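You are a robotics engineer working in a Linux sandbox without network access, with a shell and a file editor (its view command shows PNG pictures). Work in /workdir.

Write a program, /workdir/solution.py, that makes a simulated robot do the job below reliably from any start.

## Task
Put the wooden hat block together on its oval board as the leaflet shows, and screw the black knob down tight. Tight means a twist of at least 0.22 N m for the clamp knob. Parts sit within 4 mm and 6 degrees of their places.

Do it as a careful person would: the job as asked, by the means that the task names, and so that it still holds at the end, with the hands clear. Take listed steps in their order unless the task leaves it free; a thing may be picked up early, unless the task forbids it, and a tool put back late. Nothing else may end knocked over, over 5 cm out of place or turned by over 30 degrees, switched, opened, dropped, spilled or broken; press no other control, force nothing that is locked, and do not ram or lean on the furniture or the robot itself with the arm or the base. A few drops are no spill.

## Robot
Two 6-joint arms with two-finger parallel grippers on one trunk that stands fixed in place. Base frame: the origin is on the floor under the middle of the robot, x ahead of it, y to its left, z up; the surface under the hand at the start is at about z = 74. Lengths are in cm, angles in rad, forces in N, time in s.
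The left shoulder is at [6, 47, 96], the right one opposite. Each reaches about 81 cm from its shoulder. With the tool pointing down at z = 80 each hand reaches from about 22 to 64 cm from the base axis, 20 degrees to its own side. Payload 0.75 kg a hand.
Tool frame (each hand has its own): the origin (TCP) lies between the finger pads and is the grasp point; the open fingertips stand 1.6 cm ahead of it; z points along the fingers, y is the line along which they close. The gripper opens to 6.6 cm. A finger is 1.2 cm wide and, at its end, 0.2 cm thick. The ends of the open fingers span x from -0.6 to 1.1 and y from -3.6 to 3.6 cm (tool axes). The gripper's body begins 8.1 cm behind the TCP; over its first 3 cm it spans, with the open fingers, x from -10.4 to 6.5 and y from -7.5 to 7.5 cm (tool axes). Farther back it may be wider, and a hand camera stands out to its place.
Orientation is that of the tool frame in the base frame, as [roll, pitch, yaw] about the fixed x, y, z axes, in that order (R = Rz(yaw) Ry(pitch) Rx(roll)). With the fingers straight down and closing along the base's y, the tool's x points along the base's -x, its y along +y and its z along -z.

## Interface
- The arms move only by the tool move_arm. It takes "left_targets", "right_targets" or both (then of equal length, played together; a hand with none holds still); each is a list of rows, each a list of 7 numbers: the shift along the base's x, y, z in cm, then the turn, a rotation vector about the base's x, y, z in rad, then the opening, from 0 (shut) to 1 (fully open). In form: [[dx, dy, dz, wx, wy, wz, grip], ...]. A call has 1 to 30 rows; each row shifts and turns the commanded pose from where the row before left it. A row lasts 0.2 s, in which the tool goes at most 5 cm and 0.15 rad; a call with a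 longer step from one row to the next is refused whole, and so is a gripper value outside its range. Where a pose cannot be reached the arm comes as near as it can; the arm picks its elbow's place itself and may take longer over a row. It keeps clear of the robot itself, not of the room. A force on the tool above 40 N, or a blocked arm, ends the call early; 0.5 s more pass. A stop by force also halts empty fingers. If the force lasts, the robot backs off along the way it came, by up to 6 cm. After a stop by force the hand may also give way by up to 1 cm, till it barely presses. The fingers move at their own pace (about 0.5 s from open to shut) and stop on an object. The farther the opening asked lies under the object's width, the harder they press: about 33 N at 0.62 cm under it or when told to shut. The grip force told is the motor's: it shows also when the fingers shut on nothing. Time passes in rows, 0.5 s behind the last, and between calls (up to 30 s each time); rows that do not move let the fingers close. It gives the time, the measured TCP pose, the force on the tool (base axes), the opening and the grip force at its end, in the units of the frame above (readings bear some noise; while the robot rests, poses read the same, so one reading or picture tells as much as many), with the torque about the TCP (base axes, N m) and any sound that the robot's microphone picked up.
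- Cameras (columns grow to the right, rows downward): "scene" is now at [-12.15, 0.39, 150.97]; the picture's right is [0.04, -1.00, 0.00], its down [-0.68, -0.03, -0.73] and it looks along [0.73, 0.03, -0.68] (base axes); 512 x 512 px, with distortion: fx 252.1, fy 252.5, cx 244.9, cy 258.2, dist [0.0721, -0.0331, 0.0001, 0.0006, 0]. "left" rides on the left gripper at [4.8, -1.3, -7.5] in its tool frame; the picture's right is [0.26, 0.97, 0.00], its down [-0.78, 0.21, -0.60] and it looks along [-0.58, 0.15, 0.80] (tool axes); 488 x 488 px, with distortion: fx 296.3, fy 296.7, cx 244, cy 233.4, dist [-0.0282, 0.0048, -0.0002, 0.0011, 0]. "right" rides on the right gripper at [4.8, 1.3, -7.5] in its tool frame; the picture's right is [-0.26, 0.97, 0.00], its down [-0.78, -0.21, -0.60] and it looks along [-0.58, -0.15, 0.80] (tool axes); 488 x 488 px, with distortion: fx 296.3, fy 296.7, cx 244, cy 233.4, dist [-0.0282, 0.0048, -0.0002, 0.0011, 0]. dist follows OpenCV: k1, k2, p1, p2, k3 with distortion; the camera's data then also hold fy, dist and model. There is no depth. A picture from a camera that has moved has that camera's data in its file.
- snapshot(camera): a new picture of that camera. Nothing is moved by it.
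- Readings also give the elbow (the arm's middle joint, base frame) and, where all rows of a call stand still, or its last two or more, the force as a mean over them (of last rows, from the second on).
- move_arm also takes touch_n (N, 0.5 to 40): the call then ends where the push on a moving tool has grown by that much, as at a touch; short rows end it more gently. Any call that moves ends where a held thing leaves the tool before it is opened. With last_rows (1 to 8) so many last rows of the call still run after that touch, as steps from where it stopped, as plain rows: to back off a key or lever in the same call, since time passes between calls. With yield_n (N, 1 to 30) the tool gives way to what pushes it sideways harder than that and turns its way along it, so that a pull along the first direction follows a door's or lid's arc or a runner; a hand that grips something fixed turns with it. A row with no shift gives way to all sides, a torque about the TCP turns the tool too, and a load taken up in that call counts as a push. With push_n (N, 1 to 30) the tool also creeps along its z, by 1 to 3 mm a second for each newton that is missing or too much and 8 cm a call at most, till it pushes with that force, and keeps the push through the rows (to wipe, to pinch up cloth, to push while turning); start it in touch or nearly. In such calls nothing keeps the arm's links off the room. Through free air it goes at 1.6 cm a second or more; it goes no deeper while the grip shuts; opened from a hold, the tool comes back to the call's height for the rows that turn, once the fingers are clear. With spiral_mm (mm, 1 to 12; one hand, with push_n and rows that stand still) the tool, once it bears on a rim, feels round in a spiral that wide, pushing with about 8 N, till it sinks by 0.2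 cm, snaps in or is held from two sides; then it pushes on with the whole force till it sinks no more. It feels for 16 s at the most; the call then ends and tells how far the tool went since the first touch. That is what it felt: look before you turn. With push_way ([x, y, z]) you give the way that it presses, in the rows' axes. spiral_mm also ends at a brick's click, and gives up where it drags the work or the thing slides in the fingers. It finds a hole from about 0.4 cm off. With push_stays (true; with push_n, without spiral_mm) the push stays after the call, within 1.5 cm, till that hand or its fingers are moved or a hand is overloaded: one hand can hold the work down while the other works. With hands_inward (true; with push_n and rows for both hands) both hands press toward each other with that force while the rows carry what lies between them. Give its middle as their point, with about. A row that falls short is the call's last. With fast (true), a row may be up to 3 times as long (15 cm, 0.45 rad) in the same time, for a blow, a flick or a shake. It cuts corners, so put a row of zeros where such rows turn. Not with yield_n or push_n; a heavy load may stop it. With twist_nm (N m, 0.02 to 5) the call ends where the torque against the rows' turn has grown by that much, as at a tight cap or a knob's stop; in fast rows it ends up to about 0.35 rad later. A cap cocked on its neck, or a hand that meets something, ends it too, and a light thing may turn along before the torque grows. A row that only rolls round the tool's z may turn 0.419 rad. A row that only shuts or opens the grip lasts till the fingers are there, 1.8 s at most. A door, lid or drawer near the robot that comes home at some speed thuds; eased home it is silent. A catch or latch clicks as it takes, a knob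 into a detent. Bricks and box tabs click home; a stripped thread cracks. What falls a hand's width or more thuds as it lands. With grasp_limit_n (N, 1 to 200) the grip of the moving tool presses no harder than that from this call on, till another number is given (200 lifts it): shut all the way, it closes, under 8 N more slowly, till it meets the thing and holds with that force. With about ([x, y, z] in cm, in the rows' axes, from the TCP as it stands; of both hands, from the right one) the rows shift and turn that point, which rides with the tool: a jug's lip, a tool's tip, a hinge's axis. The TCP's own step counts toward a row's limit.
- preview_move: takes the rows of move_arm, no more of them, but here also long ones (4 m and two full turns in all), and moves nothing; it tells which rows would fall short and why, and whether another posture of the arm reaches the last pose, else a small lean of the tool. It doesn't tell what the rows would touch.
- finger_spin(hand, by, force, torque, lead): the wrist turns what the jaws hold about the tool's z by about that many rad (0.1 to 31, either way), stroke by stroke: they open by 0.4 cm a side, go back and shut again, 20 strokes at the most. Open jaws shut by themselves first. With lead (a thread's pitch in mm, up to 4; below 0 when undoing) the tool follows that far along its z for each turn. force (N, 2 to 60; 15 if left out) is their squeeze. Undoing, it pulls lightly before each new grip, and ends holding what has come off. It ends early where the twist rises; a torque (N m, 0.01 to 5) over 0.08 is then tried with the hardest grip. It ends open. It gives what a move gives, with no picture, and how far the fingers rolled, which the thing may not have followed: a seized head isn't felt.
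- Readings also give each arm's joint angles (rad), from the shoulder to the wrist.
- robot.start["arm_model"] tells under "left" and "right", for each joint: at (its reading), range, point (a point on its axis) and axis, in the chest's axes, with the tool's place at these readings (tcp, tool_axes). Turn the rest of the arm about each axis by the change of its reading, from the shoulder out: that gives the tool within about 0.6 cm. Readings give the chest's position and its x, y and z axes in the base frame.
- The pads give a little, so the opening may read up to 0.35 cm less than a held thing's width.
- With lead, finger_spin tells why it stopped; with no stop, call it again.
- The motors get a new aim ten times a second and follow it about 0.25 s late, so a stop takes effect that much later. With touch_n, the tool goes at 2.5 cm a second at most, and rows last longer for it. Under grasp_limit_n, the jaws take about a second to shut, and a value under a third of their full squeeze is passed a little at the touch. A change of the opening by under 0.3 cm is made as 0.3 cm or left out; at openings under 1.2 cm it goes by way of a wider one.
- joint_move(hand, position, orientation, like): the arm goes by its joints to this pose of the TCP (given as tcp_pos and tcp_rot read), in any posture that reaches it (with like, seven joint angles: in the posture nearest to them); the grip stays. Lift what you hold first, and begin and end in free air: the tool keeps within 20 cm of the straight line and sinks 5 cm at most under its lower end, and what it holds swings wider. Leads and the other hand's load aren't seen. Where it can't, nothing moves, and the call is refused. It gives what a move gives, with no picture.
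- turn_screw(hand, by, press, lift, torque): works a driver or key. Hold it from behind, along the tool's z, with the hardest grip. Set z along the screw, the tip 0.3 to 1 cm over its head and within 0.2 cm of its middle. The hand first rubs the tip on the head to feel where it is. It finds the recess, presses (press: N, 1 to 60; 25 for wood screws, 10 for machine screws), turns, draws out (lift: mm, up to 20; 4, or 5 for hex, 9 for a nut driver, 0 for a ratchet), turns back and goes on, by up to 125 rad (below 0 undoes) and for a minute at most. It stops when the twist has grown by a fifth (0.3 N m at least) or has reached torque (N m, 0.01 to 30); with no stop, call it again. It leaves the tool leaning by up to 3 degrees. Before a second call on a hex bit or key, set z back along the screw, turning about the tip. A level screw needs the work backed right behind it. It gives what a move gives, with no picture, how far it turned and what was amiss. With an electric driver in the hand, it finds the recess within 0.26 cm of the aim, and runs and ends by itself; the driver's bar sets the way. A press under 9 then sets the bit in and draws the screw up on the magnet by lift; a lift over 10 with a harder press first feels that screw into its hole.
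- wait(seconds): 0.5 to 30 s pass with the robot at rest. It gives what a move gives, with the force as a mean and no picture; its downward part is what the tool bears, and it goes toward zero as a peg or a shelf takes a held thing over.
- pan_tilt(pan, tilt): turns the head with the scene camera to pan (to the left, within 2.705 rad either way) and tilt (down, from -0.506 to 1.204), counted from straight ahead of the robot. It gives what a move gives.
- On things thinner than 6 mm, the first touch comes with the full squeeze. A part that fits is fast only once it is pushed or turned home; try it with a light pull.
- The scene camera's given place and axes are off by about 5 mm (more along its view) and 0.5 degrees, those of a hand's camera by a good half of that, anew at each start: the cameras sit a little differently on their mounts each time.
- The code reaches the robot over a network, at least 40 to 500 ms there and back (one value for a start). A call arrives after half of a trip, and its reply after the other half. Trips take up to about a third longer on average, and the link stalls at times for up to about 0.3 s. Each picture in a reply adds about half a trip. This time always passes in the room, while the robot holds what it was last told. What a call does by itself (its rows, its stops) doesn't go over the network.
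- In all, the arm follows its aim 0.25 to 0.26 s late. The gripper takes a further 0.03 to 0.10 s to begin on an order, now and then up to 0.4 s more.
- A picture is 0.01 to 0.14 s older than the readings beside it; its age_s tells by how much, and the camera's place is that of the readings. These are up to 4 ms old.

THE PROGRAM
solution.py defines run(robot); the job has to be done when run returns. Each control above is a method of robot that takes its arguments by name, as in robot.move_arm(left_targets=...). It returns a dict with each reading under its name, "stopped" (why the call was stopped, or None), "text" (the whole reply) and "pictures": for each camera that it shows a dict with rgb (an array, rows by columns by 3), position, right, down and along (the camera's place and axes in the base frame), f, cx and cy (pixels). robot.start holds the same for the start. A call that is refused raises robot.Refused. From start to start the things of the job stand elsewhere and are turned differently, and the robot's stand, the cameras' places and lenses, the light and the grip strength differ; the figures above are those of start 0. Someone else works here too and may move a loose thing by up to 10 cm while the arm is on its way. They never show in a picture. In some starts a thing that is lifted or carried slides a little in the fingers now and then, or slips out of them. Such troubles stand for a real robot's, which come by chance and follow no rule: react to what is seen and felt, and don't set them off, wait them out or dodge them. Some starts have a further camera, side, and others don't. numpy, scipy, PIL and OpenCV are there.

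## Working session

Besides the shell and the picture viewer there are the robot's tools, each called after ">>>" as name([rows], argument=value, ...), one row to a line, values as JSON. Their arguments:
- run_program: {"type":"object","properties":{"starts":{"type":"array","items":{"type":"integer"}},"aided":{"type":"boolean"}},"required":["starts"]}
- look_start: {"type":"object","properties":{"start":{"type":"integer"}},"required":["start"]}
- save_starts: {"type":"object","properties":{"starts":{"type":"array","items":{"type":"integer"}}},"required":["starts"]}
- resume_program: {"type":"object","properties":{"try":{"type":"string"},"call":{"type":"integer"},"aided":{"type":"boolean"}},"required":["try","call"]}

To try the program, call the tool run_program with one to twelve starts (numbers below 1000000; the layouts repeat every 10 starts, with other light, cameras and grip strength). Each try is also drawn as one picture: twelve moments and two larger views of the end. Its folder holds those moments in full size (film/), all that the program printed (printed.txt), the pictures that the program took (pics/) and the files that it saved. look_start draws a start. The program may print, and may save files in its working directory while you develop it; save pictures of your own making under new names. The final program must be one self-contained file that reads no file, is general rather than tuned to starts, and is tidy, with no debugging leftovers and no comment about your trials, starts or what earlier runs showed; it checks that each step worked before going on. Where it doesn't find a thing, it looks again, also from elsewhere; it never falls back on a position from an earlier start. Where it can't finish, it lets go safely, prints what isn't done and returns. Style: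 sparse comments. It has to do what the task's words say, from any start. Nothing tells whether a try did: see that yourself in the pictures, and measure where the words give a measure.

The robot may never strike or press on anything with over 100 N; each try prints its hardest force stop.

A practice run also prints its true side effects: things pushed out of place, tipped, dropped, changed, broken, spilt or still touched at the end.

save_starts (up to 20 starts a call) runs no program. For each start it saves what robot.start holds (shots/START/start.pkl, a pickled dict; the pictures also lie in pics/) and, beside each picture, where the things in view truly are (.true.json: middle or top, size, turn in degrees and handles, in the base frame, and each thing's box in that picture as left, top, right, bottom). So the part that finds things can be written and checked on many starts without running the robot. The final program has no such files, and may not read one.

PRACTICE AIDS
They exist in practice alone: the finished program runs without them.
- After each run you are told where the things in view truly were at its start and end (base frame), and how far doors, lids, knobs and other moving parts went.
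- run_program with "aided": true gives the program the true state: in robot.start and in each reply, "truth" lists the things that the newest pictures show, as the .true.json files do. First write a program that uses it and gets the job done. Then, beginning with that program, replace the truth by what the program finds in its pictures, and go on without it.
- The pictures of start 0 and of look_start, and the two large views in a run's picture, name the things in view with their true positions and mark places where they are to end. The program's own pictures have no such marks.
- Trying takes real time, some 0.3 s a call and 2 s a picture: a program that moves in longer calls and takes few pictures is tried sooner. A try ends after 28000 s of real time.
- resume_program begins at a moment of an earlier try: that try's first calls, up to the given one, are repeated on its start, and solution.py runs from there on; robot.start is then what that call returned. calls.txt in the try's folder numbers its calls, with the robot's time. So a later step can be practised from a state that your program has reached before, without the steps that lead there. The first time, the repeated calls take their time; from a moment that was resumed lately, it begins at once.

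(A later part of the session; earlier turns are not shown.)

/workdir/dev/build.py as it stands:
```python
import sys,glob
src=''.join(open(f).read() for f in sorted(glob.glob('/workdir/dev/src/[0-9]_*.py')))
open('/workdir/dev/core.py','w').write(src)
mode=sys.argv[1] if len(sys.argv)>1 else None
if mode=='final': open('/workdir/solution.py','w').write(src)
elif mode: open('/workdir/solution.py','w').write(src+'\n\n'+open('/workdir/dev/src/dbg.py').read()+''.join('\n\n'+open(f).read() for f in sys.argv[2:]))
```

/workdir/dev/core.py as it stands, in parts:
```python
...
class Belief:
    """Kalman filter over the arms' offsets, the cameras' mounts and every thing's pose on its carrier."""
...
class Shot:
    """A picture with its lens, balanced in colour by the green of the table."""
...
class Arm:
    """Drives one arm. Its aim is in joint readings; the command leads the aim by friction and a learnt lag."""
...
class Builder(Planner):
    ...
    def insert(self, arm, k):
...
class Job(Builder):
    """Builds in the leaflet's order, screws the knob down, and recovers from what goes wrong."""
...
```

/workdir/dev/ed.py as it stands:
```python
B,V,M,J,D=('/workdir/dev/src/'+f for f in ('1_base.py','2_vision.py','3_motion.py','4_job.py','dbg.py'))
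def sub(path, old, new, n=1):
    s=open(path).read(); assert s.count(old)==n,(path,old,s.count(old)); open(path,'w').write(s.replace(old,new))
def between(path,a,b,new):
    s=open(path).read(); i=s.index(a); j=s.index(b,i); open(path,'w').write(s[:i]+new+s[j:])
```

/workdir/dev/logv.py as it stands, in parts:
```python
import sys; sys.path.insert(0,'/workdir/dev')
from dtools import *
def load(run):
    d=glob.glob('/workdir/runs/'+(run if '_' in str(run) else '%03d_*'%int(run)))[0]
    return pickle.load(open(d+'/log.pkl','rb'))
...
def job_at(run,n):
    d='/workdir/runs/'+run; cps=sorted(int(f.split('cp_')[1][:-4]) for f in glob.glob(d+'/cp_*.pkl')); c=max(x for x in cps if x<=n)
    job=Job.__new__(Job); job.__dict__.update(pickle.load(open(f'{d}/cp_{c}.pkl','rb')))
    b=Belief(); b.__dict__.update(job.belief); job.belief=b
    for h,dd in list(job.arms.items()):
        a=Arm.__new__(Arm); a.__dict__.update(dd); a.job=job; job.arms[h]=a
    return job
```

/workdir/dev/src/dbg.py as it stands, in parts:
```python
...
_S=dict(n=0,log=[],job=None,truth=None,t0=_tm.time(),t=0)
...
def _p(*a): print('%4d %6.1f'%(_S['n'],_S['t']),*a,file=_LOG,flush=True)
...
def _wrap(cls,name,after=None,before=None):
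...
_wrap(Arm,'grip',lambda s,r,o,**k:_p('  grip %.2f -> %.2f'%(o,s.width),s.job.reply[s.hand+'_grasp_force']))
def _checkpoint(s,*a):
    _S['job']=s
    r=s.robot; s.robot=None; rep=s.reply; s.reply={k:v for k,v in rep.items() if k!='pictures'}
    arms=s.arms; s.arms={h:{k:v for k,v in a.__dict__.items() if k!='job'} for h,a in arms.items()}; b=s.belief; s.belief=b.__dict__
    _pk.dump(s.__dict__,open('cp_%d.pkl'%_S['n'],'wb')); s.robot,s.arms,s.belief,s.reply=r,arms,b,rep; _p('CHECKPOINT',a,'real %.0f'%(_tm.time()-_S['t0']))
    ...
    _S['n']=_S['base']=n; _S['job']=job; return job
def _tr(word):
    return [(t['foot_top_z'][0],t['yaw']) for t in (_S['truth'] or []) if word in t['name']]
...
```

```bash
cd /workdir; sed -n 451,870p dev/src/4_job.py
```

```text
        names = [name for name in loose if kind_of(name) == kind]
        costs = {(name, k): self.plan(name, k).cost for name in names for k in self.free_seats(kind)}

        def with_partner(pair):
            others = [min(cost, 50) for (name, k), cost in costs.items() if name != pair[0] and k != pair[1]]
            return costs[pair] + 1.001 * min(others, default=0)

        if np.isfinite(min(costs.values())):
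            return *min(costs, key=with_partner), False
        for name, other in itertools.product(names, loose):
            blocked = np.isinf(self.takes(name, self.terrain(name))).all()
            if blocked and np.isfinite(self.takes(name, self.terrain(name, other))).any() and self.can_move(other):
                return other, 0, True
        raise Trouble(f"no {TITLES[kind]} is within reach")


# ---------------------------------------------------------------- handling the parts

# The crown's outer pieces are pressed out against the brim, to leave room for those within.
OUTWARD = dict(side=(0, -0.95, 0, 0, 0, 0), end=(0.55, 0, 0, 0, 0, 0))
# Where a fingertip pushes down a part that hangs between the others.
PUSH_AT = dict(end=((-0.6, 0, 8.4),), centre=((2.7, 0, 8.4), (-2.7, 0, 8.4)))


class Builder(Planner):
    """Takes parts up, puts them down and seats them."""

    def stand_off(self, hand, T):
        """A clear pose behind a grasp, from which the camera sees the place between the fingers."""
        poses = np.array([shifted(T @ frame(p=(x, 0, -back)), up * UP) for x, back, up in
                          ((3, 9, 0), (2, 7, 1), (0, 8, 1), (0, 5, 3), (0, 2, 5), (0, 0, 6))])
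        good = np.isfinite(strain(self.belief.solve(hand, poses), 0.5))
        good &= headroom(self.terrain(), hand, poses, OPEN, 1) < -0.7
        return poses[good.argmax() if good.any() else -1]

    def approach(self, name, k, aside):
        """Brings a hand just over its grasp, going by pictures. Gives the plan, and how far over it is."""
        (G, widths), seen_from = GRASPS[kind_of(name)][:2], None
        for _ in range(6):
            plan = self.plan(name, k, aside)
            if not np.isfinite(plan.cost):
                raise Trouble(f"the {title(name)} is out of reach")
            arm, before = self.work_with(plan.hand), self.belief.pose(name)
            T = before @ G[plan.grasp]
            if seen_from != plan.hand:
                arm.opening = OPEN
                arm.travel(self.stand_off(plan.hand, T))
                self.inspect(self.look(plan.hand), name)
                seen_from = plan.hand if norm(gap(before, self.belief.pose(name))[:3]) < 2.5 else None
                continue
            arm.opening = min(OPEN, widths[plan.grasp] + 1.6)
            above = headroom(self.terrain(), plan.hand, T[None], widths[plan.grasp] - 2)[0].clip(1, 4) + 0.9
            arm.travel(shifted(T, (above + 0.6) * UP))
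            arm.settle(shifted(T, above * UP), 0.2, 1)
            if name in self.observe(self.look(plan.hand), [name])[0]:
                return plan, above
            seen_from = None
        raise Trouble(f"the {title(name)} does not keep still")

    def pick(self, name, plan, above):
        arm, (G, width) = self.arms[plan.hand], (field[plan.grasp] for field in GRASPS[kind_of(name)][:2])
        T, opening = self.belief.pose(name) @ G, arm.opening
        if norm(gap(T, arm.pose())[:2]) > 0.2:
            arm.settle(shifted(T, above * UP), 0.2)
        arm.glide(T, 0.6)
        if norm(gap(T, arm.pose())[:3]) > 0.7:
            raise Trouble(f"the fingers met something at the {title(name)}")
        arm.grip(0)
        if abs(arm.width + 0.15 - width) > 0.6:
            arm.grip(opening)
            raise Trouble(f"the grasp of the {title(name)} failed")
        arm.load, arm.span = name, width
        off = gap(inv(arm.pose()) @ self.belief.pose(name) @ G, np.eye(4)) * (1, 0, 1, 0, 1, 0)
        self.belief.put(name, arm.pose() @ nudge(np.eye(4), off) @ inv(G), FREE, arm.hand)
        arm.rise(2.5, 1.0)
        self.watch(arm)
        return arm

    def tool_for(self, arm, pose, above=0.0):
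        return shifted(pose, above * UP) @ inv(self.belief.local[arm.load])

    def let_go(self, arm, pose, sigma, carrier=None):
        name, arm.load = arm.load, None
        self.belief.put(name, pose, sigma, carrier)
        wide = min(OPEN, arm.span + 1.5)
        arm.grip(wide if headroom(self.terrain(), arm.hand, arm.pose()[None], wide)[0] < 0.2 else arm.span + 0.8)
        arm.rise(4.5, 1.0)

    def set_down(self, arm, pose):
        arm.travel(self.tool_for(arm, pose, 2.0))
        with contextlib.suppress(Trouble):
            self.watch(arm)
        arm.settle(self.tool_for(arm, pose, 1.0), 0.3, 2)
        arm.glide(self.tool_for(arm, pose, -0.2), 0.5)
        self.let_go(arm, pose, RESTING * 0.5)

    def opening_for(self, kind, k):
        """Where a part goes in, against its seat: clear of the brim and midway between the crown's sides."""
        offset = np.array([-0.25 * (kind == "end"), 0.5 * (kind == "side"), 0, 0, 0, 0])
        if kind in ("end", "centre", "bar"):
            back = inv(self.seat_pose(kind, k))
            faces = [apply(back @ self.belief.pose(name), [(-5, 2.684, 5), (5, 2.684, 5)]) for name in ("side 1", "side 2")]
            slope, middle = np.mean([np.polyfit(face[:, 0], face[:, 1], 1) for face in faces], 0)
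            offset[[1, 5]] = middle if kind == "end" else 0, slope
        return offset

    def aim_for(self, arm, k, above, aside):
        kind = kind_of(arm.load)
        return self.tool_for(arm, self.seat_pose(kind, k) @ nudge(np.eye(4), self.opening_for(kind, k) + aside), above)

    def lookouts(self, arm, goal):
        """Clear poses, at or near this one, from which the board shows past the load."""
        def rating(T):
            return prospect(self.belief.posed(arm.hand, arm.solve(T)), self.lenses[arm.hand], ["board", *self.seated])

        if rating(goal) > 0.8:
            yield goal
        poses = shifted(goal, grid((-9, -9, 0), (9, 9, 6), 3))
        poses = poses[np.isfinite(strain(arm.solve(poses), 0.5)) & (arm.need(self.terrain(arm.load), poses) < 1)]
        yield from poses[np.argsort([0.05 * norm(gap(T, goal)) - rating(T) for T in poses])[:2]]

    def line_up(self, arm, k, above, aside):
        """Holds the load exactly over its seat, going by pictures."""
        for _ in range(3):
            arm.settle(self.aim_for(arm, k, above, aside), 0.1)
            if self.watch(arm) < 0:
                raise Trouble("the board is not where it was")
            miss = self.miss(arm.load, k) - self.opening_for(kind_of(arm.load), k) - aside
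            if norm(miss[:2]) + 6 * abs(miss[5]) < 0.14 and abs(miss[2] - above) < 0.4:
                break

    def enter(self, arm, k, aside, cant):
        """Starts the load into its seat: straight, or canted with one edge first to part the crown's sides."""
        entry = ENTRY[kind_of(arm.load)]
        ways = [(1.1, -0.45, 1), (-0.45, -0.45, 1), (-0.8, 0.35, 1), (-1.8, 0.1, 0)] if cant else [(1.1, 0, 0), (-1.2, 0, 0)]
        ways = [(entry + z, aside + cant * np.array([0, y, 0, -0.14 * roll, 0, 0])) for z, y, roll in ways]
        self.line_up(arm, k, *ways[0])
        arm.glide([self.aim_for(arm, k, *way) for way in ways[1:]], 0.35)
        self.watch(arm)
        return self.miss(arm.load, k)[2] < entry - 0.6

    def lower(self, arm, k, aside):
        """Lets the load down in stages, as far as the fingers can go along. Gives whether it went."""
        name, terrain = arm.load, self.terrain(arm.load)
        home = aside + np.array(OUTWARD.get(kind_of(name), [0] * 6))
        low, lower = (headroom(terrain, arm.hand, self.aim_for(arm, k, 0, way)[None], arm.span + gape)[0]
                      for way, gape in ((aside, 0), (home, 0.7)))
        low, top = max(low, 0.5), self.miss(name, k)[2]
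        for height in np.linspace(top, low, int(np.ceil(max(top - low - 0.3, 0) / 2.5)) + 1)[1:]:
            arm.glide(self.aim_for(arm, k, height, aside), 0.7)
            if self.miss(name, k)[2] > height + 1.1:
                return False
        if low < 1.5:
            arm.glide([self.aim_for(arm, k, above, home) for above in (low, lower if lower > 0.3 else -0.3)], 0.4)
        self.watch(arm)
        return self.miss(name, k)[2] < max(low, lower) + (0.8 if kind_of(name) in PUSH_AT else 0)

    def insert(self, arm, k):
        name, kind = arm.load, kind_of(arm.load)
        for lookout in self.lookouts(arm, self.aim_for(arm, k, ENTRY[kind] + 2.0, 0)):
            arm.travel(lookout)
            if self.watch(arm) > 0:
                break
        else:
            raise Trouble("the board is not where it was")
        if norm(self.miss(name, k)[:3] - (ENTRY[kind] + 2.0) * UP) > 1.5:
            arm.travel(self.aim_for(arm, k, ENTRY[kind] + 2.0, 0))
        attempts = [(0, 0, 0), (0, 0, 0), (1, 0, 0), (-1, 0, 0), (0, 1, 0), (0, -1, 0)]
        if kind == "end":
            attempts = [(0, 0, 0), (0, 0, 0), (0, 0, 1), (0, 0, -1), (0, 0, 0)]
        for x, y, cant in attempts:
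            aside = np.array([0.12 * x, 0.12 * y, 0, 0, 0, 0])
            if self.enter(arm, k, aside, cant) and (name == KNOB or self.lower(arm, k, aside)):
                break
            arm.rise(max(1.0, ENTRY[kind] + 1.5 - self.miss(name, k)[2]), 0.8)
            self.watch(arm)
        else:
            raise Trouble(f"the {title(name)} does not go in")
        self.seated[name] = k
        self.let_go(arm, self.seat_pose(kind, k) @ nudge(np.eye(4), self.miss(name, k) * FLAT), SEATED, "board")
        shot = self.look(arm.hand)
        self.observe(shot, ["board", *(other for other in self.seated if other != name)])
        if not (self.gauge(shot, name, k) and self.in_place(name)):
            self.audit(name)

    def push_down(self, name):
        """Pushes a hanging part home with the shut fingers."""
        kind, k, terrain = kind_of(name), self.seated[name], self.terrain()
        azimuth, lean = np.reshape(np.meshgrid(np.arange(24) * np.pi / 12, np.linspace(-0.5, 0.5, 7)), (2, -1))
        R, height = about(2, azimuth) @ DOWN @ about(1, lean), self.miss(name, k)[2]
        T = np.vstack([frame(R, at - R @ PINCH) for at in apply(self.seat_pose(kind, k), PUSH_AT[kind])])
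        costs = np.array([rate(self.belief, terrain, hand, shifted(T, (height + 0.6) * UP), 0, 2) for hand in HANDS])
        if np.isfinite(costs).any():
            side, i = np.unravel_index(costs.argmin(), costs.shape)
            arm = self.work_with(HANDS[side])
            arm.opening = 0
            arm.travel(shifted(T[i], (height + 2) * UP))
            arm.settle(shifted(T[i], (height + 1) * UP), 0.3, 2)
            arm.glide(shifted(T[i], -0.7 * UP), 0.4)
            arm.rise(height + 3)

    def audit(self, suspect=None):
        """Checks the parts on the board, from a second side before one counts as out of place, and mends faults."""
        doubtful, missing = set(self.seated), None
        for shot in self.overviews():
            amiss = self.observe(shot, ["board", *self.seated])[1] | {suspect}
            missing = {name for name in doubtful & amiss if not self.gauge(shot, name, self.seated[name])}
            doubtful = {name for name in doubtful if name in missing or not self.in_place(name)}
            if not doubtful:
                break
        if missing is None:
            raise Trouble("the hands' cameras do not see the board")
        self.checked, self.faults = True, doubtful
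        for name in sorted(doubtful):
            self.mended[name] += 1
            if self.mended[name] > 3 or self.twist:
                continue
            if name in missing:
                self.lose(name)
                self.dropped.add(name)
            elif kind_of(name) in PUSH_AT and self.miss(name, self.seated[name])[2] > 0.3 and self.mended[name] < 3:
                self.push_down(name)
                return self.audit(name)
            elif np.isfinite(self.plan(name, self.seated[name]).cost):
                del self.seated[name]

    def step(self, kind):
        """Moves one part: to its seat if possible, else to a better place on the table."""
        if all(kind_of(name) != kind for name in self.loose()):
            return self.hunt(next(name for name in self.lost() if kind_of(name) == kind))
        name, k, aside = self.choose(kind)
        plan, above = self.approach(name, k, aside)
        arm = self.pick(name, plan, above)
        if plan.stop is None:
            self.insert(arm, k)
        else:
            self.set_down(arm, plan.stop)


# ---------------------------------------------------------------- the job

TURN_STEP, KNOB_GAPE = 0.135, 5.6
# Readings of the twist include the wrist's friction: what counts as resisting, as tight, and as surely tight.
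FIRM, TIGHT, VERY_TIGHT = 0.18, 0.26, 0.34


class Job(Builder):
    """Builds in the leaflet's order, screws the knob down, and recovers from what goes wrong."""

    def __init__(self, robot):
        super().__init__(robot)
        self.calibrated, self.faults, self.mended = set(), set(), collections.Counter()
        self.suspect, self.twist = None, 0.0

    def stroke(self):
        """The hand and the longest clockwise run of grips on the knob, in the frame of its seat."""
        seat, terrain, best = self.seat_pose("knob", 0), self.terrain(KNOB), (-np.inf, None, None)
        for hand, lean in itertools.product(HANDS, np.radians(np.arange(-30, 31, 3))):
            R = about(2, -TURN_STEP * np.arange(96)) @ DOWN @ about(1, lean)
            grips = frame(R, 0.65 * UP - R @ PINCH)
            q = self.belief.solve(hand, shifted(seat @ grips, UP))
            good = (strain(q) < 1.0) & (headroom(terrain, hand, shifted(seat @ grips, 0.4 * UP), KNOB_GAPE) < 0)
            cuts = np.nonzero(~good[1:] | ~good[:-1] | (np.abs(np.diff(q, axis=0)).max(1) > 0.3))[0] + 1
            run = max(np.split(np.arange(96), cuts), key=len)[:41]
            merit = np.log(len(run)) - 1.5 * abs(lean) - 0.5 * strain(q[run]).mean()
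            if len(run) > 5 and merit > best[0]:
                best = merit, hand, grips[run]
        if best[1] is None:
            raise Trouble("no hand can turn the knob")
        return best[1:]

    def knob_height(self, hand):
        shot = self.look(hand)
        self.belief.loosen(KNOB, (0, 0, 0.08, 0, 0, 0))
        self.belief.loosen("board", RESTING * 0.1)
        if KNOB not in self.observe(shot, ["board", *self.seated])[0] or not self.in_place(KNOB):
            raise Trouble("the knob is not on the rod")
        return max(0, self.miss(KNOB, 0)[2])

    def turn(self, arm, path, rows):
        """Turns the gripped knob along a path till it resists. Gives how many rows it went, and the twists felt."""
        twists = []
        for done in range(1, len(path), rows):
            stop = arm.play(path[done:done + rows])
            twists.append(-self.reading(arm.hand)[:3, 2] @ self.reply[arm.hand + "_moment"])
            astray = norm(gap(arm.pose(), arm.pose(arm.aim))[:2]) > 0.5
            if stop or astray or twists[-1] > VERY_TIGHT or sum(twist > FIRM for twist in twists[-3:]) > 1:
                break
        return done + rows, twists

    def tighten(self):
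        """Screws the knob down stroke by stroke, till it resists in one fresh grip after another."""
        hand, grips = self.stroke()
        arm, peaks = self.work_with(hand), []

        def poses(height):
            return shifted(self.seat_pose("knob", 0) @ grips, height * UP)

        arm.opening = KNOB_GAPE
        arm.travel(poses(3.2)[0])
        for _ in range(int(70 / (len(grips) * TURN_STEP)) + 12):
            height = self.knob_height(hand)
            if height < 0.4 and (sum(peak > VERY_TIGHT for peak in peaks) >= 3 or len(peaks) >= 8):
                self.twist, self.checked = max(peaks), False
                return
            arm.settle(poses(height + 1.7)[0], 0.25, 2)
            arm.glide(poses(height)[0], 0.7)
            arm.grip(0)
            if abs(arm.width - 3.5) > 0.4:
                arm.grip(KNOB_GAPE)
                raise Trouble("the grasp of the knob failed")
            done, twists = self.turn(arm, arm.solve(poses(height - 0.1)), 3)
            peaks = peaks + [max(twists)] if max(twists[:3]) > FIRM else []
            arm.grip(KNOB_GAPE)
            arm.rise(2.5)
            arm.play(arm.solve(poses(height + 2.5)[done - 1::-1]))
        raise Trouble("the knob does not come tight")

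    def put_aside(self, arm):
        """Stands the load on a free part of the table."""
        name, kind, terrain = arm.load, kind_of(arm.load), self.terrain(arm.load)
        k, held = self.free_seats(kind)[0], inv(self.belief.local[name])
        gives = shortlist(self.gives(kind, k, terrain)) or shortlist([GRASPS[kind][2]] * 2)
        plan = self.by_stop(name, k, [Plan(0, arm.hand)], gives, terrain, held=held)
        if not np.isfinite(plan.cost):
            raise Trouble(f"there is no room to put the {title(name)} down")
        self.set_down(arm, plan.stop)

    def recover(self):
        """Lifts the hands out of the work and empties them."""
        for arm in self.arms.values():
            name = arm.load
            if name and not arm.holds:
                arm.load = None
                k = min(self.free_seats(kind_of(name)), key=lambda k: norm(self.miss(name, k)))
                if norm(self.miss(name, k)[:2]) < 1.5:
                    self.belief.put(name, self.seat_pose(kind_of(name), k), SEATED, "board")
                    self.seated[name], self.suspect = k, name
                else:
                    self.lose(name)
                    self.dropped.add(name)
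            if "board" in self.belief.local:
                need = arm.need(self.terrain(arm.load), arm.pose()[None])[0]
                if need > 0:
                    arm.rise(min(need, 15), 1.0)
            if arm.load:
                self.put_aside(arm)

    def advance(self):
        """Does the next thing that is needed. Gives whether all is done."""
        if "board" not in self.belief.local:
            self.clear_view()
        self.survey()
        kind = next((kind_of(name) for name in PARTS if name not in self.seated), None)
        if len(self.calibrated) < 2:
            for hand in HANDS:
                if hand not in self.calibrated:
                    self.calibrate(hand)
                    self.calibrated.add(hand)
            self.checked = True
        elif not self.checked:
            self.audit(self.suspect)
            self.suspect = None
        elif kind:
            self.step(kind)
            self.checked &= kind != "bar"
        elif not self.twist:
            self.tighten()
        else:
            return True

    def give_up(self):
        """Lets a load down onto what is under it, and draws the hands back."""
        for arm in self.arms.values():
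            with contextlib.suppress(Trouble, self.robot.Refused):
                if arm.load:
                    skin = apply(self.belief.pose(arm.load), SHAPES[kind_of(arm.load)].skin)
                    drop = self.terrain(arm.load).shortfall(skin, np.zeros(len(skin))).clip(max=0)
                    arm.glide(shifted(arm.pose(), drop * UP), 0.5)
                    self.let_go(arm, self.belief.pose(arm.load), FREE)
        with contextlib.suppress(Trouble, self.robot.Refused):
            self.park()

    def work(self):
        idle, most, shaken = 0, 0, False
        while idle < 20:
            try:
                if shaken:
                    self.recover()
                shaken = False
                if self.advance():
                    break
            except (Trouble, self.robot.Refused) as trouble:
                print(f"Taking it up afresh: {trouble}.")
                shaken, self.checked = True, False
            idle, most = 0 if len(self.seated) > most else idle + 1, max(most, len(self.seated))
        else:
            self.give_up()
        self.report()

    def report(self):
        open_points = [f"a {title(name)} is not in its place" for name in PARTS
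                       if name not in self.seated or name in self.faults]
        if self.twist < TIGHT:
            open_points.append("the knob is not known to be tight")
        print("Not done: " + "; ".join(open_points) + "." if open_points
              else f"The hat block is together, and the knob resisted {self.twist:.2f} N m.")


def run(robot):
    Job(robot).work()
```

```bash
cd /workdir/dev; cat > /tmp/e.py <<'EOF'
import sys; sys.path.insert(0,'/workdir/dev')
from ed import *
between(D,'def _checkpoint','def _tr(word)','''def _pack(v):
    if isinstance(v,Shot): return {'__shot__':{**v.__dict__,'image':v.image.astype(np.float16)}}
    if type(v) is dict: return {k:_pack(x) for k,x in v.items()}
    if type(v) in (list,tuple): return type(v)(_pack(x) for x in v)
    return v
def _unpack(v):
    if type(v) is dict and '__shot__' in v:
        s=Shot.__new__(Shot); s.__dict__.update(v['__shot__']); s.image=s.image.astype(np.float32); return s
    if type(v) is dict: return {k:_unpack(x) for k,x in v.items()}
    if type(v) in (list,tuple): return type(v)(_unpack(x) for x in v)
    return v
def _checkpoint(s,*a):
    _S['job']=s
    d={**s.__dict__,'robot':None,'reply':{k:v for k,v in s.reply.items() if k!='pictures'},'belief':s.belief.__dict__,
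       'arms':{h:{k:v for k,v in a.__dict__.items() if k!='job'} for h,a in s.arms.items()}}
    d['lenses']={h:copy.copy(x) for h,x in s.lenses.items()}
    for x in d['lenses'].values(): x.image=x.image[:1,:1]
    try: _pk.dump(_pack(d),open('cp_%d.pkl'%_S['n'],'wb'))
    except Exception as e: _p('NO CHECKPOINT',e)
    _p('CHECKPOINT',a,'real %.0f'%(_tm.time()-_S['t0']))
_wrap(Job,'advance',None,_checkpoint)
def _restore(robot,blob,n):
    job=Job.__new__(Job); job.__dict__.update(_unpack(_pk.loads(blob))); job.robot=robot
    b=Belief(); b.__dict__.update(job.belief); job.belief=b
    for h,d in list(job.arms.items()):
        a=Arm.__new__(Arm); a.sense=np.zeros(6); a.__dict__.update(d); a.job=job; job.arms[h]=a
    _S['n']=_S['base']=n; _S['job']=job; return job
''')
sub('/workdir/dev/logv.py',"job.__dict__.update(pickle.load(open(f'{d}/cp_{c}.pkl','rb')))","job.__dict__.update(unshot(pickle.load(open(f'{d}/cp_{c}.pkl','rb'))))")
open('/workdir/dev/logv.py','a').write('''
def unshot(v):
    if type(v) is dict and '__shot__' in v:
        s=Shot.__new__(Shot); s.__dict__.update(v['__shot__']); s.image=s.image.astype(np.float32); return s
    if type(v) is dict: return {k:unshot(x) for k,x in v.items()}
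    if type(v) in (list,tuple): return type(v)(unshot(x) for x in v)
    return v
''')
EOF
python /tmp/e.py; python build.py dbg; cat mock.py | head -60; ls /workdir/runs | tail -12
```

```text
import sys; sys.path.insert(0,'/workdir/dev')
from plansim import *
import core, traceback
def mock(job):
    job.rows=0; job.looks=0; job.out=[]
    def call(control,**k):
        for h,arm in job.arms.items():
            if h+'_targets' in k:
                job.rows+=len(k[h+'_targets'])+2.5; job.belief.joints[h]=arm.aim.copy()
                w=arm.opening if arm.opening>0 else job.want
                job.reply[h+'_grip_width']=w
        job.reply.update(stopped=None,text=''); return job.reply
    job.reply=dict(job.reply); job.call=call
    def look(c): job.looks+=1; return 1
    job.look=look; job.observe=lambda shot,names,*a:(set(names),set()); job.inspect=lambda *a:None
    job.watch=lambda arm:(look(0),1)[1]; job.survey=lambda *a:(look(0),job.park()); job.calibrate=lambda h:None
    def gauge(shot,name,k,*a):
        job.belief.put(name,job.seat_pose(kind_of(name),k),SEATED,'board'); return True
    job.gauge=gauge
    P=job.pick
    def pick(name,plan,above):
        job.want=GRASPS[kind_of(name)][1][plan.grasp]-.1
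        if plan.stop is not None: job.out.append('%s(%.0f %.0f)>(%.0f %.0f)'%(name,*job.belief.pose(name)[:2,3],*plan.stop[:2,3]))
        return P(name,plan,above)
    job.pick=pick
    def turn(arm,path,rows):
        arm.play(path[1:]); job.out.append('%s/%d'%(arm.hand[0],len(path))) if not getattr(job,'t0',0) else 0; job.t0=1; return len(path),[.5]
    job.turn=turn
    def ti(s,*a):
        job.out.append('!%s %s'%(a[0],[f.name for f in traceback.extract_stack()][-5:-1]))
    Trouble.__init__=ti
def perturb(job,a):
    rng=np.random.default_rng(int(a))
    for n in PARTS:
        for _ in range(20):
            T=job.belief.pose(n); T=shifted(frame(about(2,rng.normal(0,.4))@T[:3,:3],T[:3,3]),np.r_[rng.uniform(-5,5,2),0])
            sk=apply(T,SHAPES[kind_of(n)].skin)
            if job.terrain(n).shortfall(sk*(1,1,0)+TABLE*UP,np.zeros(len(sk)),1)<.1 and job.on_table(sk[:,:2],1).all() and min(norm(T[:2,3]-s[:2]) for s in SHOULDERS.values())<74:
                job.belief.put(n,T,RESTING); break
if __name__=='__main__':
  core.print=lambda *a:None
  for a in sys.argv[1:]:
    start=int(a)%10; job=world(start); mock(job); t=time.time()
    if int(a)>=100: perturb(job,a)
    job.clear_view(); job.work()
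    print(a,'robot %.0fs'%(job.rows*.2),'looks',job.looks,'cpu %.0fs'%(time.time()-t),'OK' if job.twist else 'FAIL',list(dict.fromkeys(job.out)),flush=True)
027_start3
027_start4
027_start5
027_start6
027_start7
027_start8
028_start1
028_start2
028_start4
028_start5
028_start6
028_start7
```

```bash
cd /workdir; cat > dev/smoke.py <<'EOF'
import sys,os,pickle,glob,tempfile
src=open('/workdir/solution.py').read()
st=pickle.load(open(sorted(glob.glob('/workdir/shots/*/start.pkl'))[0],'rb'))
os.chdir(tempfile.mkdtemp())
class R:
    class Refused(Exception): pass
    start=st; n=0
    def __getattr__(s,n):
        def f(**k):
            R.n+=1
            if R.n>3: raise KeyboardInterrupt('smoke end')
            return {**st,'stopped':None,'text':''}
        return f
g={'__name__':'nowhere'}
exec(compile(src,'solution','exec'),g)
try: g['run'](R())
except KeyboardInterrupt as e: print('ok',e)
print(os.listdir('.'), open('log.txt').read()[:500] if os.path.exists('log.txt') else '')
EOF
python dev/smoke.py
```

```text
4 END t 0 real 0 cpu 1
ok smoke end
['log.txt', 'cp_0.pkl', 'log.pkl']    0    0.0 CHECKPOINT () real 0
   1    0.0   glide (0.00 0.00 -6.08 | 0.0 0.0 0.0) F [-0.8, 0.6, 0.8]
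   2    0.0   glide (0.00 0.00 -6.08 | 0.0 0.0 0.0) F [-0.8, 0.6, 0.8]
   3    0.0   glide (0.00 0.00 -6.08 | 0.0 0.0 0.0) F [-0.8, 0.6, 0.8]
   4    0.0 END t 0 real 0 cpu 1
```

>>> run_program(starts=[1,2,4,5,6,7], aided=true)

```text
start 1: the program ran to its end; ended at 1622 s after 754 calls; force stops 0; side effects: none; picture: runs/029_start1/film.png
truly, at the start (base frame, cm): block board middle [45.5, 0.0, 80.8], turned -90.0 degrees; long brim piece middle [31.7, 31.0, 75.1], turned -87.0 degrees; long brim piece middle [31.3, -34.4, 75.1], turned -94.0 degrees; short brim piece middle [42.6, 27.8, 75.1], turned -170.0 degrees; short brim piece middle [43.4, -26.9, 75.1], turned -155.0 degrees; crown side piece middle [60.8, 36.3, 78.6], turned -85.0 degrees; crown side piece middle [73.2, -27.6, 78.6], turned 7.0 degrees; crown end piece middle [64.4, 10.4, 78.2], turned -104.0 degrees; crown end piece middle [57.5, -21.4, 78.2], turned -68.0 degrees; centre block middle [58.1, -32.6, 78.2], turned 152.0 degrees; dark crease bar middle [56.6, 21.3, 75.0], turned 2.0 degrees; clamp knob middle [50.8, 35.7, 75.0], turned -86.0 degrees
truly, at the end (base frame, cm): block board middle [45.4, 0.1, 80.8], turned -90.0 degrees; long brim piece middle [36.6, 0.1, 76.9], turned -90.0 degrees; long brim piece middle [54.2, 0.2, 76.9], turned 90.0 degrees; short brim piece middle [45.4, 10.8, 76.9], turned 90.0 degrees; short brim piece middle [45.5, -10.6, 76.9], turned -90.0 degrees; crown side piece middle [40.2, 0.0, 80.4], turned -90.0 degrees; crown side piece middle [50.7, 0.3, 80.4], turned 90.0 degrees; crown end piece middle [45.6, 6.7, 80.0], turned 91.0 degrees; crown end piece middle [45.5, -6.5, 80.0], turned -89.0 degrees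; dark crease bar middle [45.4, 0.0, 85.2], turned -89.0 degrees; clamp knob middle [45.4, 0.1, 87.2], turned -13.0 degrees
Taking it up afresh: the clamp knob is not where it was.
The hat block is together, and the knob resisted 0.35 N m.
754 END t 1621 real 2270 cpu 89

start 2: the program ran to its end; ended at 1406 s after 751 calls; force stops 0; side effects: none; picture: runs/029_start2/film.png
truly, at the start (base frame, cm): block board middle [42.1, 6.5, 80.8], turned -177.0 degrees; long brim piece middle [30.0, 37.1, 75.1], turned -87.0 degrees; long brim piece middle [30.7, -24.6, 75.1], turned -87.0 degrees; short brim piece middle [41.6, 31.4, 75.1], turned 173.0 degrees; short brim piece middle [41.8, -21.8, 75.1], turned 176.0 degrees; crown side piece middle [57.0, 46.8, 78.6], turned 2.0 degrees; crown side piece middle [51.7, -27.1, 78.6], turned 94.0 degrees; crown end piece middle [54.1, 27.5, 78.2], turned -19.0 degrees; crown end piece middle [70.7, -25.9, 78.2], turned 12.0 degrees; centre block middle [45.2, -44.8, 78.2], turned -38.0 degrees; dark crease bar middle [54.3, 36.6, 75.0], turned 5.0 degrees; clamp knob middle [35.4, 53.5, 75.0], turned 75.0 degrees
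truly, at the end (base frame, cm): block board middle [42.0, 6.7, 80.8], turned -177.0 degrees; long brim piece middle [41.4, 15.5, 76.9], turned -177.0 degrees; long brim piece middle [42.4, -2.0, 76.9], turned 3.0 degrees; short brim piece middle [52.7, 7.3, 76.9], turned 3.0 degrees; short brim piece middle [31.3, 6.1, 76.9], turned -177.0 degrees; crown side piece middle [41.8, 12.0, 80.4], turned -178.0 degrees; crown side piece middle [42.2, 1.5, 80.4], turned 3.0 degrees; crown end piece middle [35.3, 6.4, 80.0], turned -179.0 degrees; crown end piece middle [48.6, 6.8, 80.0], turned 3.0 degrees; centre block middle [41.9, 6.7, 80.0], turned -178.0 degrees; dark crease bar middle [42.1, 6.7, 85.2], turned 2.0 degrees; clamp knob middle [42.0, 6.7, 87.2], turned -116.0 degrees
Taking it up afresh: the right arm does not reach.
Taking it up afresh: the short brim piece left the fingers.
Taking it up afresh: the crown side piece left the fingers.
The hat block is together, and the knob resisted 0.47 N m.
751 END t 1406 real 1979 cpu 94

start 4: the program ran to its end; ended at 728 s after 370 calls; force stops 0; side effects: none; picture: runs/029_start4/film.png
truly, at the start (base frame, cm): block board middle [45.5, 0.0, 80.8], turned -90.0 degrees; long brim piece middle [31.5, 30.1, 75.1], turned -80.0 degrees; long brim piece middle [30.7, -33.7, 75.1], turned -92.0 degrees; short brim piece middle [48.3, 49.7, 75.1], turned -9.0 degrees; short brim piece middle [45.2, -25.1, 75.1], turned -180.0 degrees; crown side piece middle [59.4, 34.0, 78.6], turned -106.0 degrees; crown side piece middle [61.3, -39.1, 78.6], turned 95.0 degrees; crown end piece middle [58.4, 19.4, 78.2], turned -79.0 degrees; crown end piece middle [59.3, -20.7, 78.2], turned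 -103.0 degrees; centre block middle [34.6, -50.4, 78.2], turned -20.0 degrees; dark crease bar middle [46.0, 24.2, 75.0], turned -129.0 degrees; clamp knob middle [42.4, 35.6, 75.0], turned -167.0 degrees; leaflet middle [76.3, -5.0, 87.3], turned -96.0 degrees
truly, at the end (base frame, cm): block board middle [45.5, 0.0, 80.8], turned -90.0 degrees; long brim piece middle [36.7, 0.1, 76.9], turned -90.0 degrees; long brim piece middle [54.3, 0.1, 76.9], turned 90.0 degrees; short brim piece middle [45.5, 10.7, 76.9], turned 90.0 degrees; short brim piece middle [45.4, -10.7, 76.9], turned -91.0 degrees; crown side piece middle [40.3, 0.0, 80.4], turned -90.0 degrees; crown side piece middle [50.7, 0.1, 80.4], turned 90.0 degrees; crown end piece middle [45.4, 6.6, 80.0], turned 91.0 degrees; crown end piece middle [45.7, -6.5, 80.0], turned -89.0 degrees; centre block middle [32.1, -41.9, 76.4], turned -58.0 degrees; dark crease bar middle [46.0, 24.2, 75.0], turned -129.0 degrees; clamp knob middle [42.4, 35.6, 75.0], turned -167.0 degrees
Taking it up afresh: the centre block left the fingers.
Taking it up afresh: no centre block is within reach.
Taking it up afresh: no centre block is within reach.
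Taking it up afresh: no centre block is within reach.
Taking it up afresh: no centre block is within reach.
Taking it up afresh: no centre block is within reach.
Taking it up afresh: no centre block is within reach.
Taking it up afresh: no centre block is within reach.
Taking it up afresh: no centre block is within reach.
Taking it up afresh: no centre block is within reach.
Not done: a centre block is not in its place; a crease bar is not in its place; a clamp knob is not in its place; the knob is not known to be tight.
370 END t 728 real 864 cpu 73

start 5: the program ran to its end; ended at 1435 s after 739 calls; force stops 0; side effects: none; picture: runs/029_start5/film.png
truly, at the start (base frame, cm): block board middle [49.6, 6.3, 80.8], turned -88.0 degrees; long brim piece middle [33.6, 38.5, 75.1], turned 93.0 degrees; long brim piece middle [34.6, -29.3, 75.1], turned 89.0 degrees; short brim piece middle [43.5, 34.0, 75.1], turned 2.0 degrees; short brim piece middle [45.1, -24.7, 75.1], turned -179.0 degrees; crown side piece middle [64.7, 53.0, 78.6], turned 73.0 degrees; crown side piece middle [59.7, -19.2, 78.6], turned 37.0 degrees; crown end piece middle [66.0, 33.8, 78.2], turned -110.0 degrees; crown end piece middle [69.2, 6.1, 78.2], turned 29.0 degrees; centre block middle [60.8, -36.3, 78.2], turned 25.0 degrees; dark crease bar middle [55.9, 34.3, 75.0], turned -68.0 degrees; clamp knob middle [47.8, 51.1, 75.0], turned 83.0 degrees
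truly, at the end (base frame, cm): block board middle [49.1, 6.8, 80.8], turned -88.0 degrees; long brim piece middle [57.9, 7.2, 76.9], turned 92.0 degrees; long brim piece middle [40.3, 6.6, 76.9], turned -88.0 degrees; short brim piece middle [48.8, 17.5, 76.9], turned 92.0 degrees; short brim piece middle [49.4, -3.7, 76.9], turned -88.0 degrees; crown side piece middle [44.0, 6.8, 80.4], turned -88.0 degrees; crown side piece middle [54.3, 7.1, 80.4], turned 92.0 degrees; crown end piece middle [49.5, 0.4, 80.0], turned -89.0 degrees; crown end piece middle [48.9, 13.5, 80.0], turned 92.0 degrees; dark crease bar middle [49.1, 6.9, 85.2], turned 91.0 degrees; clamp knob middle [49.1, 6.8, 87.2], turned 135.0 degrees
The hat block is together, and the knob resisted 0.64 N m.
739 END t 1435 real 2060 cpu 91

start 6: the program ran to its end; ended at 1747 s after 807 calls; force stops 0; side effects: none; picture: runs/029_start6/film.png
truly, at the start (base frame, cm): block board middle [44.5, 7.6, 80.8], turned -91.0 degrees; long brim piece middle [29.4, 41.7, 75.1], turned -87.0 degrees; long brim piece middle [31.0, -24.6, 75.1], turned -98.0 degrees; short brim piece middle [39.3, 32.7, 75.1], turned -177.0 degrees; short brim piece middle [50.1, -18.7, 75.1], turned 47.0 degrees; crown side piece middle [59.4, 46.2, 78.6], turned -98.0 degrees; crown side piece middle [67.8, -24.9, 78.6], turned -104.0 degrees; crown end piece middle [41.8, 51.7, 78.2], turned 93.0 degrees; crown end piece middle [63.7, 10.7, 78.2], turned -123.0 degrees; centre block middle [46.8, -37.2, 78.2], turned 55.0 degrees; dark crease bar middle [49.3, 40.4, 75.0], turned -104.0 degrees; clamp knob middle [51.7, 27.4, 75.0], turned -144.0 degrees
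truly, at the end (base frame, cm): block board middle [44.5, 7.6, 80.8], turned -91.0 degrees; long brim piece middle [53.3, 7.4, 76.9], turned 89.0 degrees; long brim piece middle [35.8, 7.7, 76.9], turned -92.0 degrees; short brim piece middle [44.7, 18.3, 76.9], turned 89.0 degrees; short brim piece middle [44.2, -3.1, 76.9], turned -91.0 degrees; crown side piece middle [49.7, 7.5, 80.4], turned 89.0 degrees; crown side piece middle [39.3, 7.4, 80.4], turned -91.0 degrees; crown end piece middle [44.6, 14.2, 80.0], turned 89.0 degrees; crown end piece middle [44.6, 1.0, 80.0], turned -91.0 degrees; dark crease bar middle [44.5, 7.6, 85.2], turned 89.0 degrees; clamp knob middle [44.5, 7.6, 87.2], turned -14.0 degrees
Taking it up afresh: the centre block does not go in.
Taking it up afresh: the centre block does not go in.
The hat block is together, and the knob resisted 0.48 N m.
807 END t 1746 real 2532 cpu 93

start 7: the program ran to its end; ended at 854 s after 400 calls; force stops 0; side effects: none; picture: runs/029_start7/film.png
truly, at the start (base frame, cm): block board middle [48.0, -3.2, 80.8], turned 177.0 degrees; long brim piece middle [29.9, 35.5, 75.1], turned -89.0 degrees; long brim piece middle [31.6, -31.3, 75.1], turned -90.0 degrees; short brim piece middle [39.5, 25.2, 75.1], turned -179.0 degrees; short brim piece middle [56.4, -48.9, 75.1], turned -163.0 degrees; crown side piece middle [59.0, 32.4, 78.6], turned -92.0 degrees; crown side piece middle [68.3, -31.0, 78.6], turned 177.0 degrees; crown end piece middle [53.8, 16.7, 78.2], turned -124.0 degrees; crown end piece middle [42.9, -23.3, 78.2], turned 93.0 degrees; centre block middle [44.4, -40.9, 78.2], turned -130.0 degrees; dark crease bar middle [48.6, 28.5, 75.0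], turned -89.0 degrees; clamp knob middle [48.7, 47.4, 75.0], turned 45.0 degrees
truly, at the end (base frame, cm): block board middle [48.0, -3.2, 80.8], turned 177.0 degrees; long brim piece middle [48.4, 5.6, 76.9], turned 177.0 degrees; long brim piece middle [47.5, -12.0, 76.9], turned -3.0 degrees; short brim piece middle [37.3, -2.6, 76.9], turned 177.0 degrees; short brim piece middle [58.6, -3.8, 76.9], turned -3.0 degrees; crown side piece middle [47.5, -8.4, 80.4], turned -5.0 degrees; crown side piece middle [48.2, 2.0, 80.4], turned 177.0 degrees; crown end piece middle [41.5, -2.6, 80.0], turned 177.0 degrees; crown end piece middle [53.9, -3.7, 80.0], turned -4.0 degrees; centre block middle [44.4, -40.9, 78.2], turned -130.0 degrees; dark crease bar middle [48.6, 28.5, 75.0], turned -89.0 degrees; clamp knob middle [48.7, 47.4, 75.0], turned 45.0 degrees
Taking it up afresh: the long brim piece left the fingers.
Taking it up afresh: no crown end piece is within reach.
Taking it up afresh: no crown end piece is within reach.
Taking it up afresh: no crown end piece is within reach.
Taking it up afresh: no crown end piece is within reach.
Taking it up afresh: no crown end piece is within reach.
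Taking it up afresh: no crown end piece is within reach.
Taking it up afresh: no crown end piece is within reach.
Taking it up afresh: no crown end piece is within reach.
Taking it up afresh: no crown end piece is within reach.
Taking it up afresh: no crown end piece is within reach.
Not done: a crown end piece is not in its place; a centre block is not in its place; a crease bar is not in its place; a clamp knob is not in its place; the knob is not known to be tight.
400 END t 854 real 961 cpu 87
```

```bash
cd /workdir; cat dev/pr.sh; for s in 1 2 4 5 6 7; do echo == $s; grep -E "TROUBLE|HUNT|PUSH|FOUND|REFUSED" runs/029_start$s/log.txt | cut -c1-230 | head -8; done
```

```text
#!/bin/bash
# pr.sh RUN [from_call] [to_call]
f=$(ls -d /workdir/runs/$1 2>/dev/null || ls -d /workdir/runs/$(printf %03d $1)_*)/log.txt
awk -v a=${2:-0} -v b=${3:-99999} '{if ($1+0>0) n=$1+0; if (n>=a && n<=b) print}' $f | grep -v "observe\|  plan\|survey\|  rise" | sed 's/slack ([^)]*)//; s/  */ /g' | cut -c1-${4:-170}
== 1
   8   14.5 FOUND BOARD (45.5 0.1 74.2 90)
 398  912.8 TROUBLE ('the clamp knob is not where it was',) ['run', 'run', 'work', 'advance', 'step', 'approach', 'inspect'] []
== 2
   8   13.0 FOUND BOARD (41.4 6.8 74.2 174)
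 191  381.8 TROUBLE ('the right arm does not reach',) ['work', 'advance', 'step', 'insert', 'enter', 'line_up', 'settle'] [('short 2', '(31.4 6.4 79.8 -176)', 4.61)]
 215  435.6 TROUBLE ('the short brim piece left the fingers',) ['work', 'advance', 'step', 'pick', 'rise', 'glide', 'play'] [('short 2', '(31.6 -13.4 76.5 30)', 0.0)]
 296  598.6 TROUBLE ('the crown side piece left the fingers',) ['run', 'work', 'advance', 'step', 'insert', 'travel', 'play'] [('side 2', '(45.6 -14.3 79.7 -68)', 0.0)]
== 4
   8   13.8 FOUND BOARD (46.4 -0.0 74.2 90)
 319  623.6 TROUBLE ('the centre block left the fingers',) ['run', 'work', 'advance', 'step', 'insert', 'travel', 'play'] [('centre 1', '(38.5 -32.5 81.3 136)', 0.0)]
 326  637.6 TROUBLE ('no centre block is within reach',) ['<module>', 'run', 'run', 'work', 'advance', 'step', 'choose'] []
 331  647.6 TROUBLE ('no centre block is within reach',) ['<module>', 'run', 'run', 'work', 'advance', 'step', 'choose'] []
 336  657.7 TROUBLE ('no centre block is within reach',) ['<module>', 'run', 'run', 'work', 'advance', 'step', 'choose'] []
 341  667.7 TROUBLE ('no centre block is within reach',) ['<module>', 'run', 'run', 'work', 'advance', 'step', 'choose'] []
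 346  677.9 TROUBLE ('no centre block is within reach',) ['<module>', 'run', 'run', 'work', 'advance', 'step', 'choose'] []
 351  687.9 TROUBLE ('no centre block is within reach',) ['<module>', 'run', 'run', 'work', 'advance', 'step', 'choose'] []
== 5
   8   14.2 FOUND BOARD (50.2 6.1 74.2 91)
== 6
   8   15.1 FOUND BOARD (44.4 7.3 74.2 89)
 374  836.0 TROUBLE ('the centre block does not go in',) ['<module>', 'run', 'run', 'work', 'advance', 'step', 'insert'] [('centre 1', '(44.0 7.9 88.3 -90)', 4.76)]
 473 1053.4 TROUBLE ('the centre block does not go in',) ['<module>', 'run', 'run', 'work', 'advance', 'step', 'insert'] [('centre 1', '(44.2 7.4 88.3 90)', 4.76)]
== 7
   8   14.2 FOUND BOARD (48.9 -3.1 74.2 177)
  36   96.0 TROUBLE ('the long brim piece left the fingers',) ['work', 'advance', 'step', 'pick', 'rise', 'glide', 'play'] [('long 2', '(30.6 35.5 76.7 -89)', 0.0)]
 345  731.3 TROUBLE ('no crown end piece is within reach',) ['<module>', 'run', 'run', 'work', 'advance', 'step', 'choose'] []
 353  751.3 TROUBLE ('no crown end piece is within reach',) ['<module>', 'run', 'run', 'work', 'advance', 'step', 'choose'] []
 358  761.5 TROUBLE ('no crown end piece is within reach',) ['<module>', 'run', 'run', 'work', 'advance', 'step', 'choose'] []
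 363  771.9 TROUBLE ('no crown end piece is within reach',) ['<module>', 'run', 'run', 'work', 'advance', 'step', 'choose'] []
 368  782.2 TROUBLE ('no crown end piece is within reach',) ['<module>', 'run', 'run', 'work', 'advance', 'step', 'choose'] []
 373  792.4 TROUBLE ('no crown end piece is within reach',) ['<module>', 'run', 'run', 'work', 'advance', 'step', 'choose'] []
```

```bash
cd /workdir; grep -E "GAUGE|PICK|AUDIT|TROUBLE" runs/029_start7/log.txt | cut -c1-250 | sed -n 12,26p
```

```text
 180  398.1 GAUGE short 1 True (-0.04 -0.05 0.01 | -0.0 -0.0 0.1) T(-0.14 -0.05 0.00 | tilt 0 yaw 0) board:1.00/56 long2:1.00/27 short1:0.94/181
 187  415.9 PICK side 2 1  6.01 left at [0.  0.1 6.1] lean 5 (59.4 32.5 74.0 -92) stop (31.9 13.4 74.0 90)
 209  467.6 PICK side 1 0  2.71 right at [1.  0.1 6.1] lean 30 (68.9 -31.1 74.0 177) 
 236  515.6 GAUGE side 1 True (0.05 -0.11 -0.01 | 0.0 -0.0 0.1) T(0.07 -0.05 0.00 | tilt 0 yaw 0) board:0.77/27 long2:1.00/102 long1:0.90/30 short1:1.00/63 side1:1.00/161
 244  538.6 PICK side 2 1  2.60 right at [-1.   0.1  6.1] lean 25 (31.9 13.3 74.0 90) 
 276  594.6 GAUGE side 2 True (-0.26 -0.12 -0.01 | 0.0 0.0 -1.4) T(-0.23 -0.07 0.00 | tilt 0 yaw -1) board:0.96/59 long1:0.95/92 short2:1.00/18 short1:0.98/84 side1:0.90/73 side2:0.99/172
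 284  617.8 PICK end 1 1  4.08 right at [-0.   0.   6.3] lean 40 (43.6 -23.6 74.0 93) 
 312  659.8 GAUGE end 1 False (-0.28 0.03 0.00 | 0.0 -0.0 -0.4) T(-0.61 -0.19 0.00 | tilt 0 yaw -1) end1:0.62/119
 314  666.5 GAUGE end 1 True (-0.55 -0.18 -0.00 | -0.0 -0.0 -0.5) T(-0.61 -0.19 0.00 | tilt 0 yaw -1) board:0.91/68 long2:1.00/44 long1:0.96/50 short1:0.98/59 side1:0.96/91 side2:1.00/76 end1:0.80/68
 317  676.0 GAUGE end 1 False (-0.57 -0.18 -0.00 | -0.0 -0.0 -0.7) T(-0.61 -0.19 0.00 | tilt 0 yaw -1) end1:0.22/37
 317  676.0 AUDIT ('end 1',) {'end 1'} long2(0.10 -0.05 -0.03 | -0.0 -0.0 0.3) long1(0.02 -0.06 0.02 | -0.0 -0.0 0.5) short2(-0.03 -0.01 0.02 | 0.0 -0.0 0.1) short1(0.02 0.04 -0.00 | -0.0 -0.0 0.1) side1(0.08 -0.15 0.02 | -0.1 -0.0 0.3) side2(-0.26 -
 324  693.8 PICK end 2 0  3.83 left at [-0.   0.   6.3] lean -30 (54.4 16.7 74.0 -125) 
 343  725.9 GAUGE end 2 True (-0.03 -0.13 -0.01 | -0.0 -0.0 -0.0) T(-0.01 -0.26 0.00 | tilt 0 yaw 0) board:0.93/23 long1:1.00/12 short1:1.00/44 side1:0.99/49 side2:0.99/61 end2:0.96/76
 345  731.3 TROUBLE ('no crown end piece is within reach',) ['<module>', 'run', 'run', 'work', 'advance', 'step', 'choose'] []
 348  737.1 GAUGE short 2 False (-0.03 -0.01 0.02 | 0.0 -0.0 0.1) T(-0.04 -0.04 0.00 | tilt 0 yaw 0) short2:0.17/22
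```

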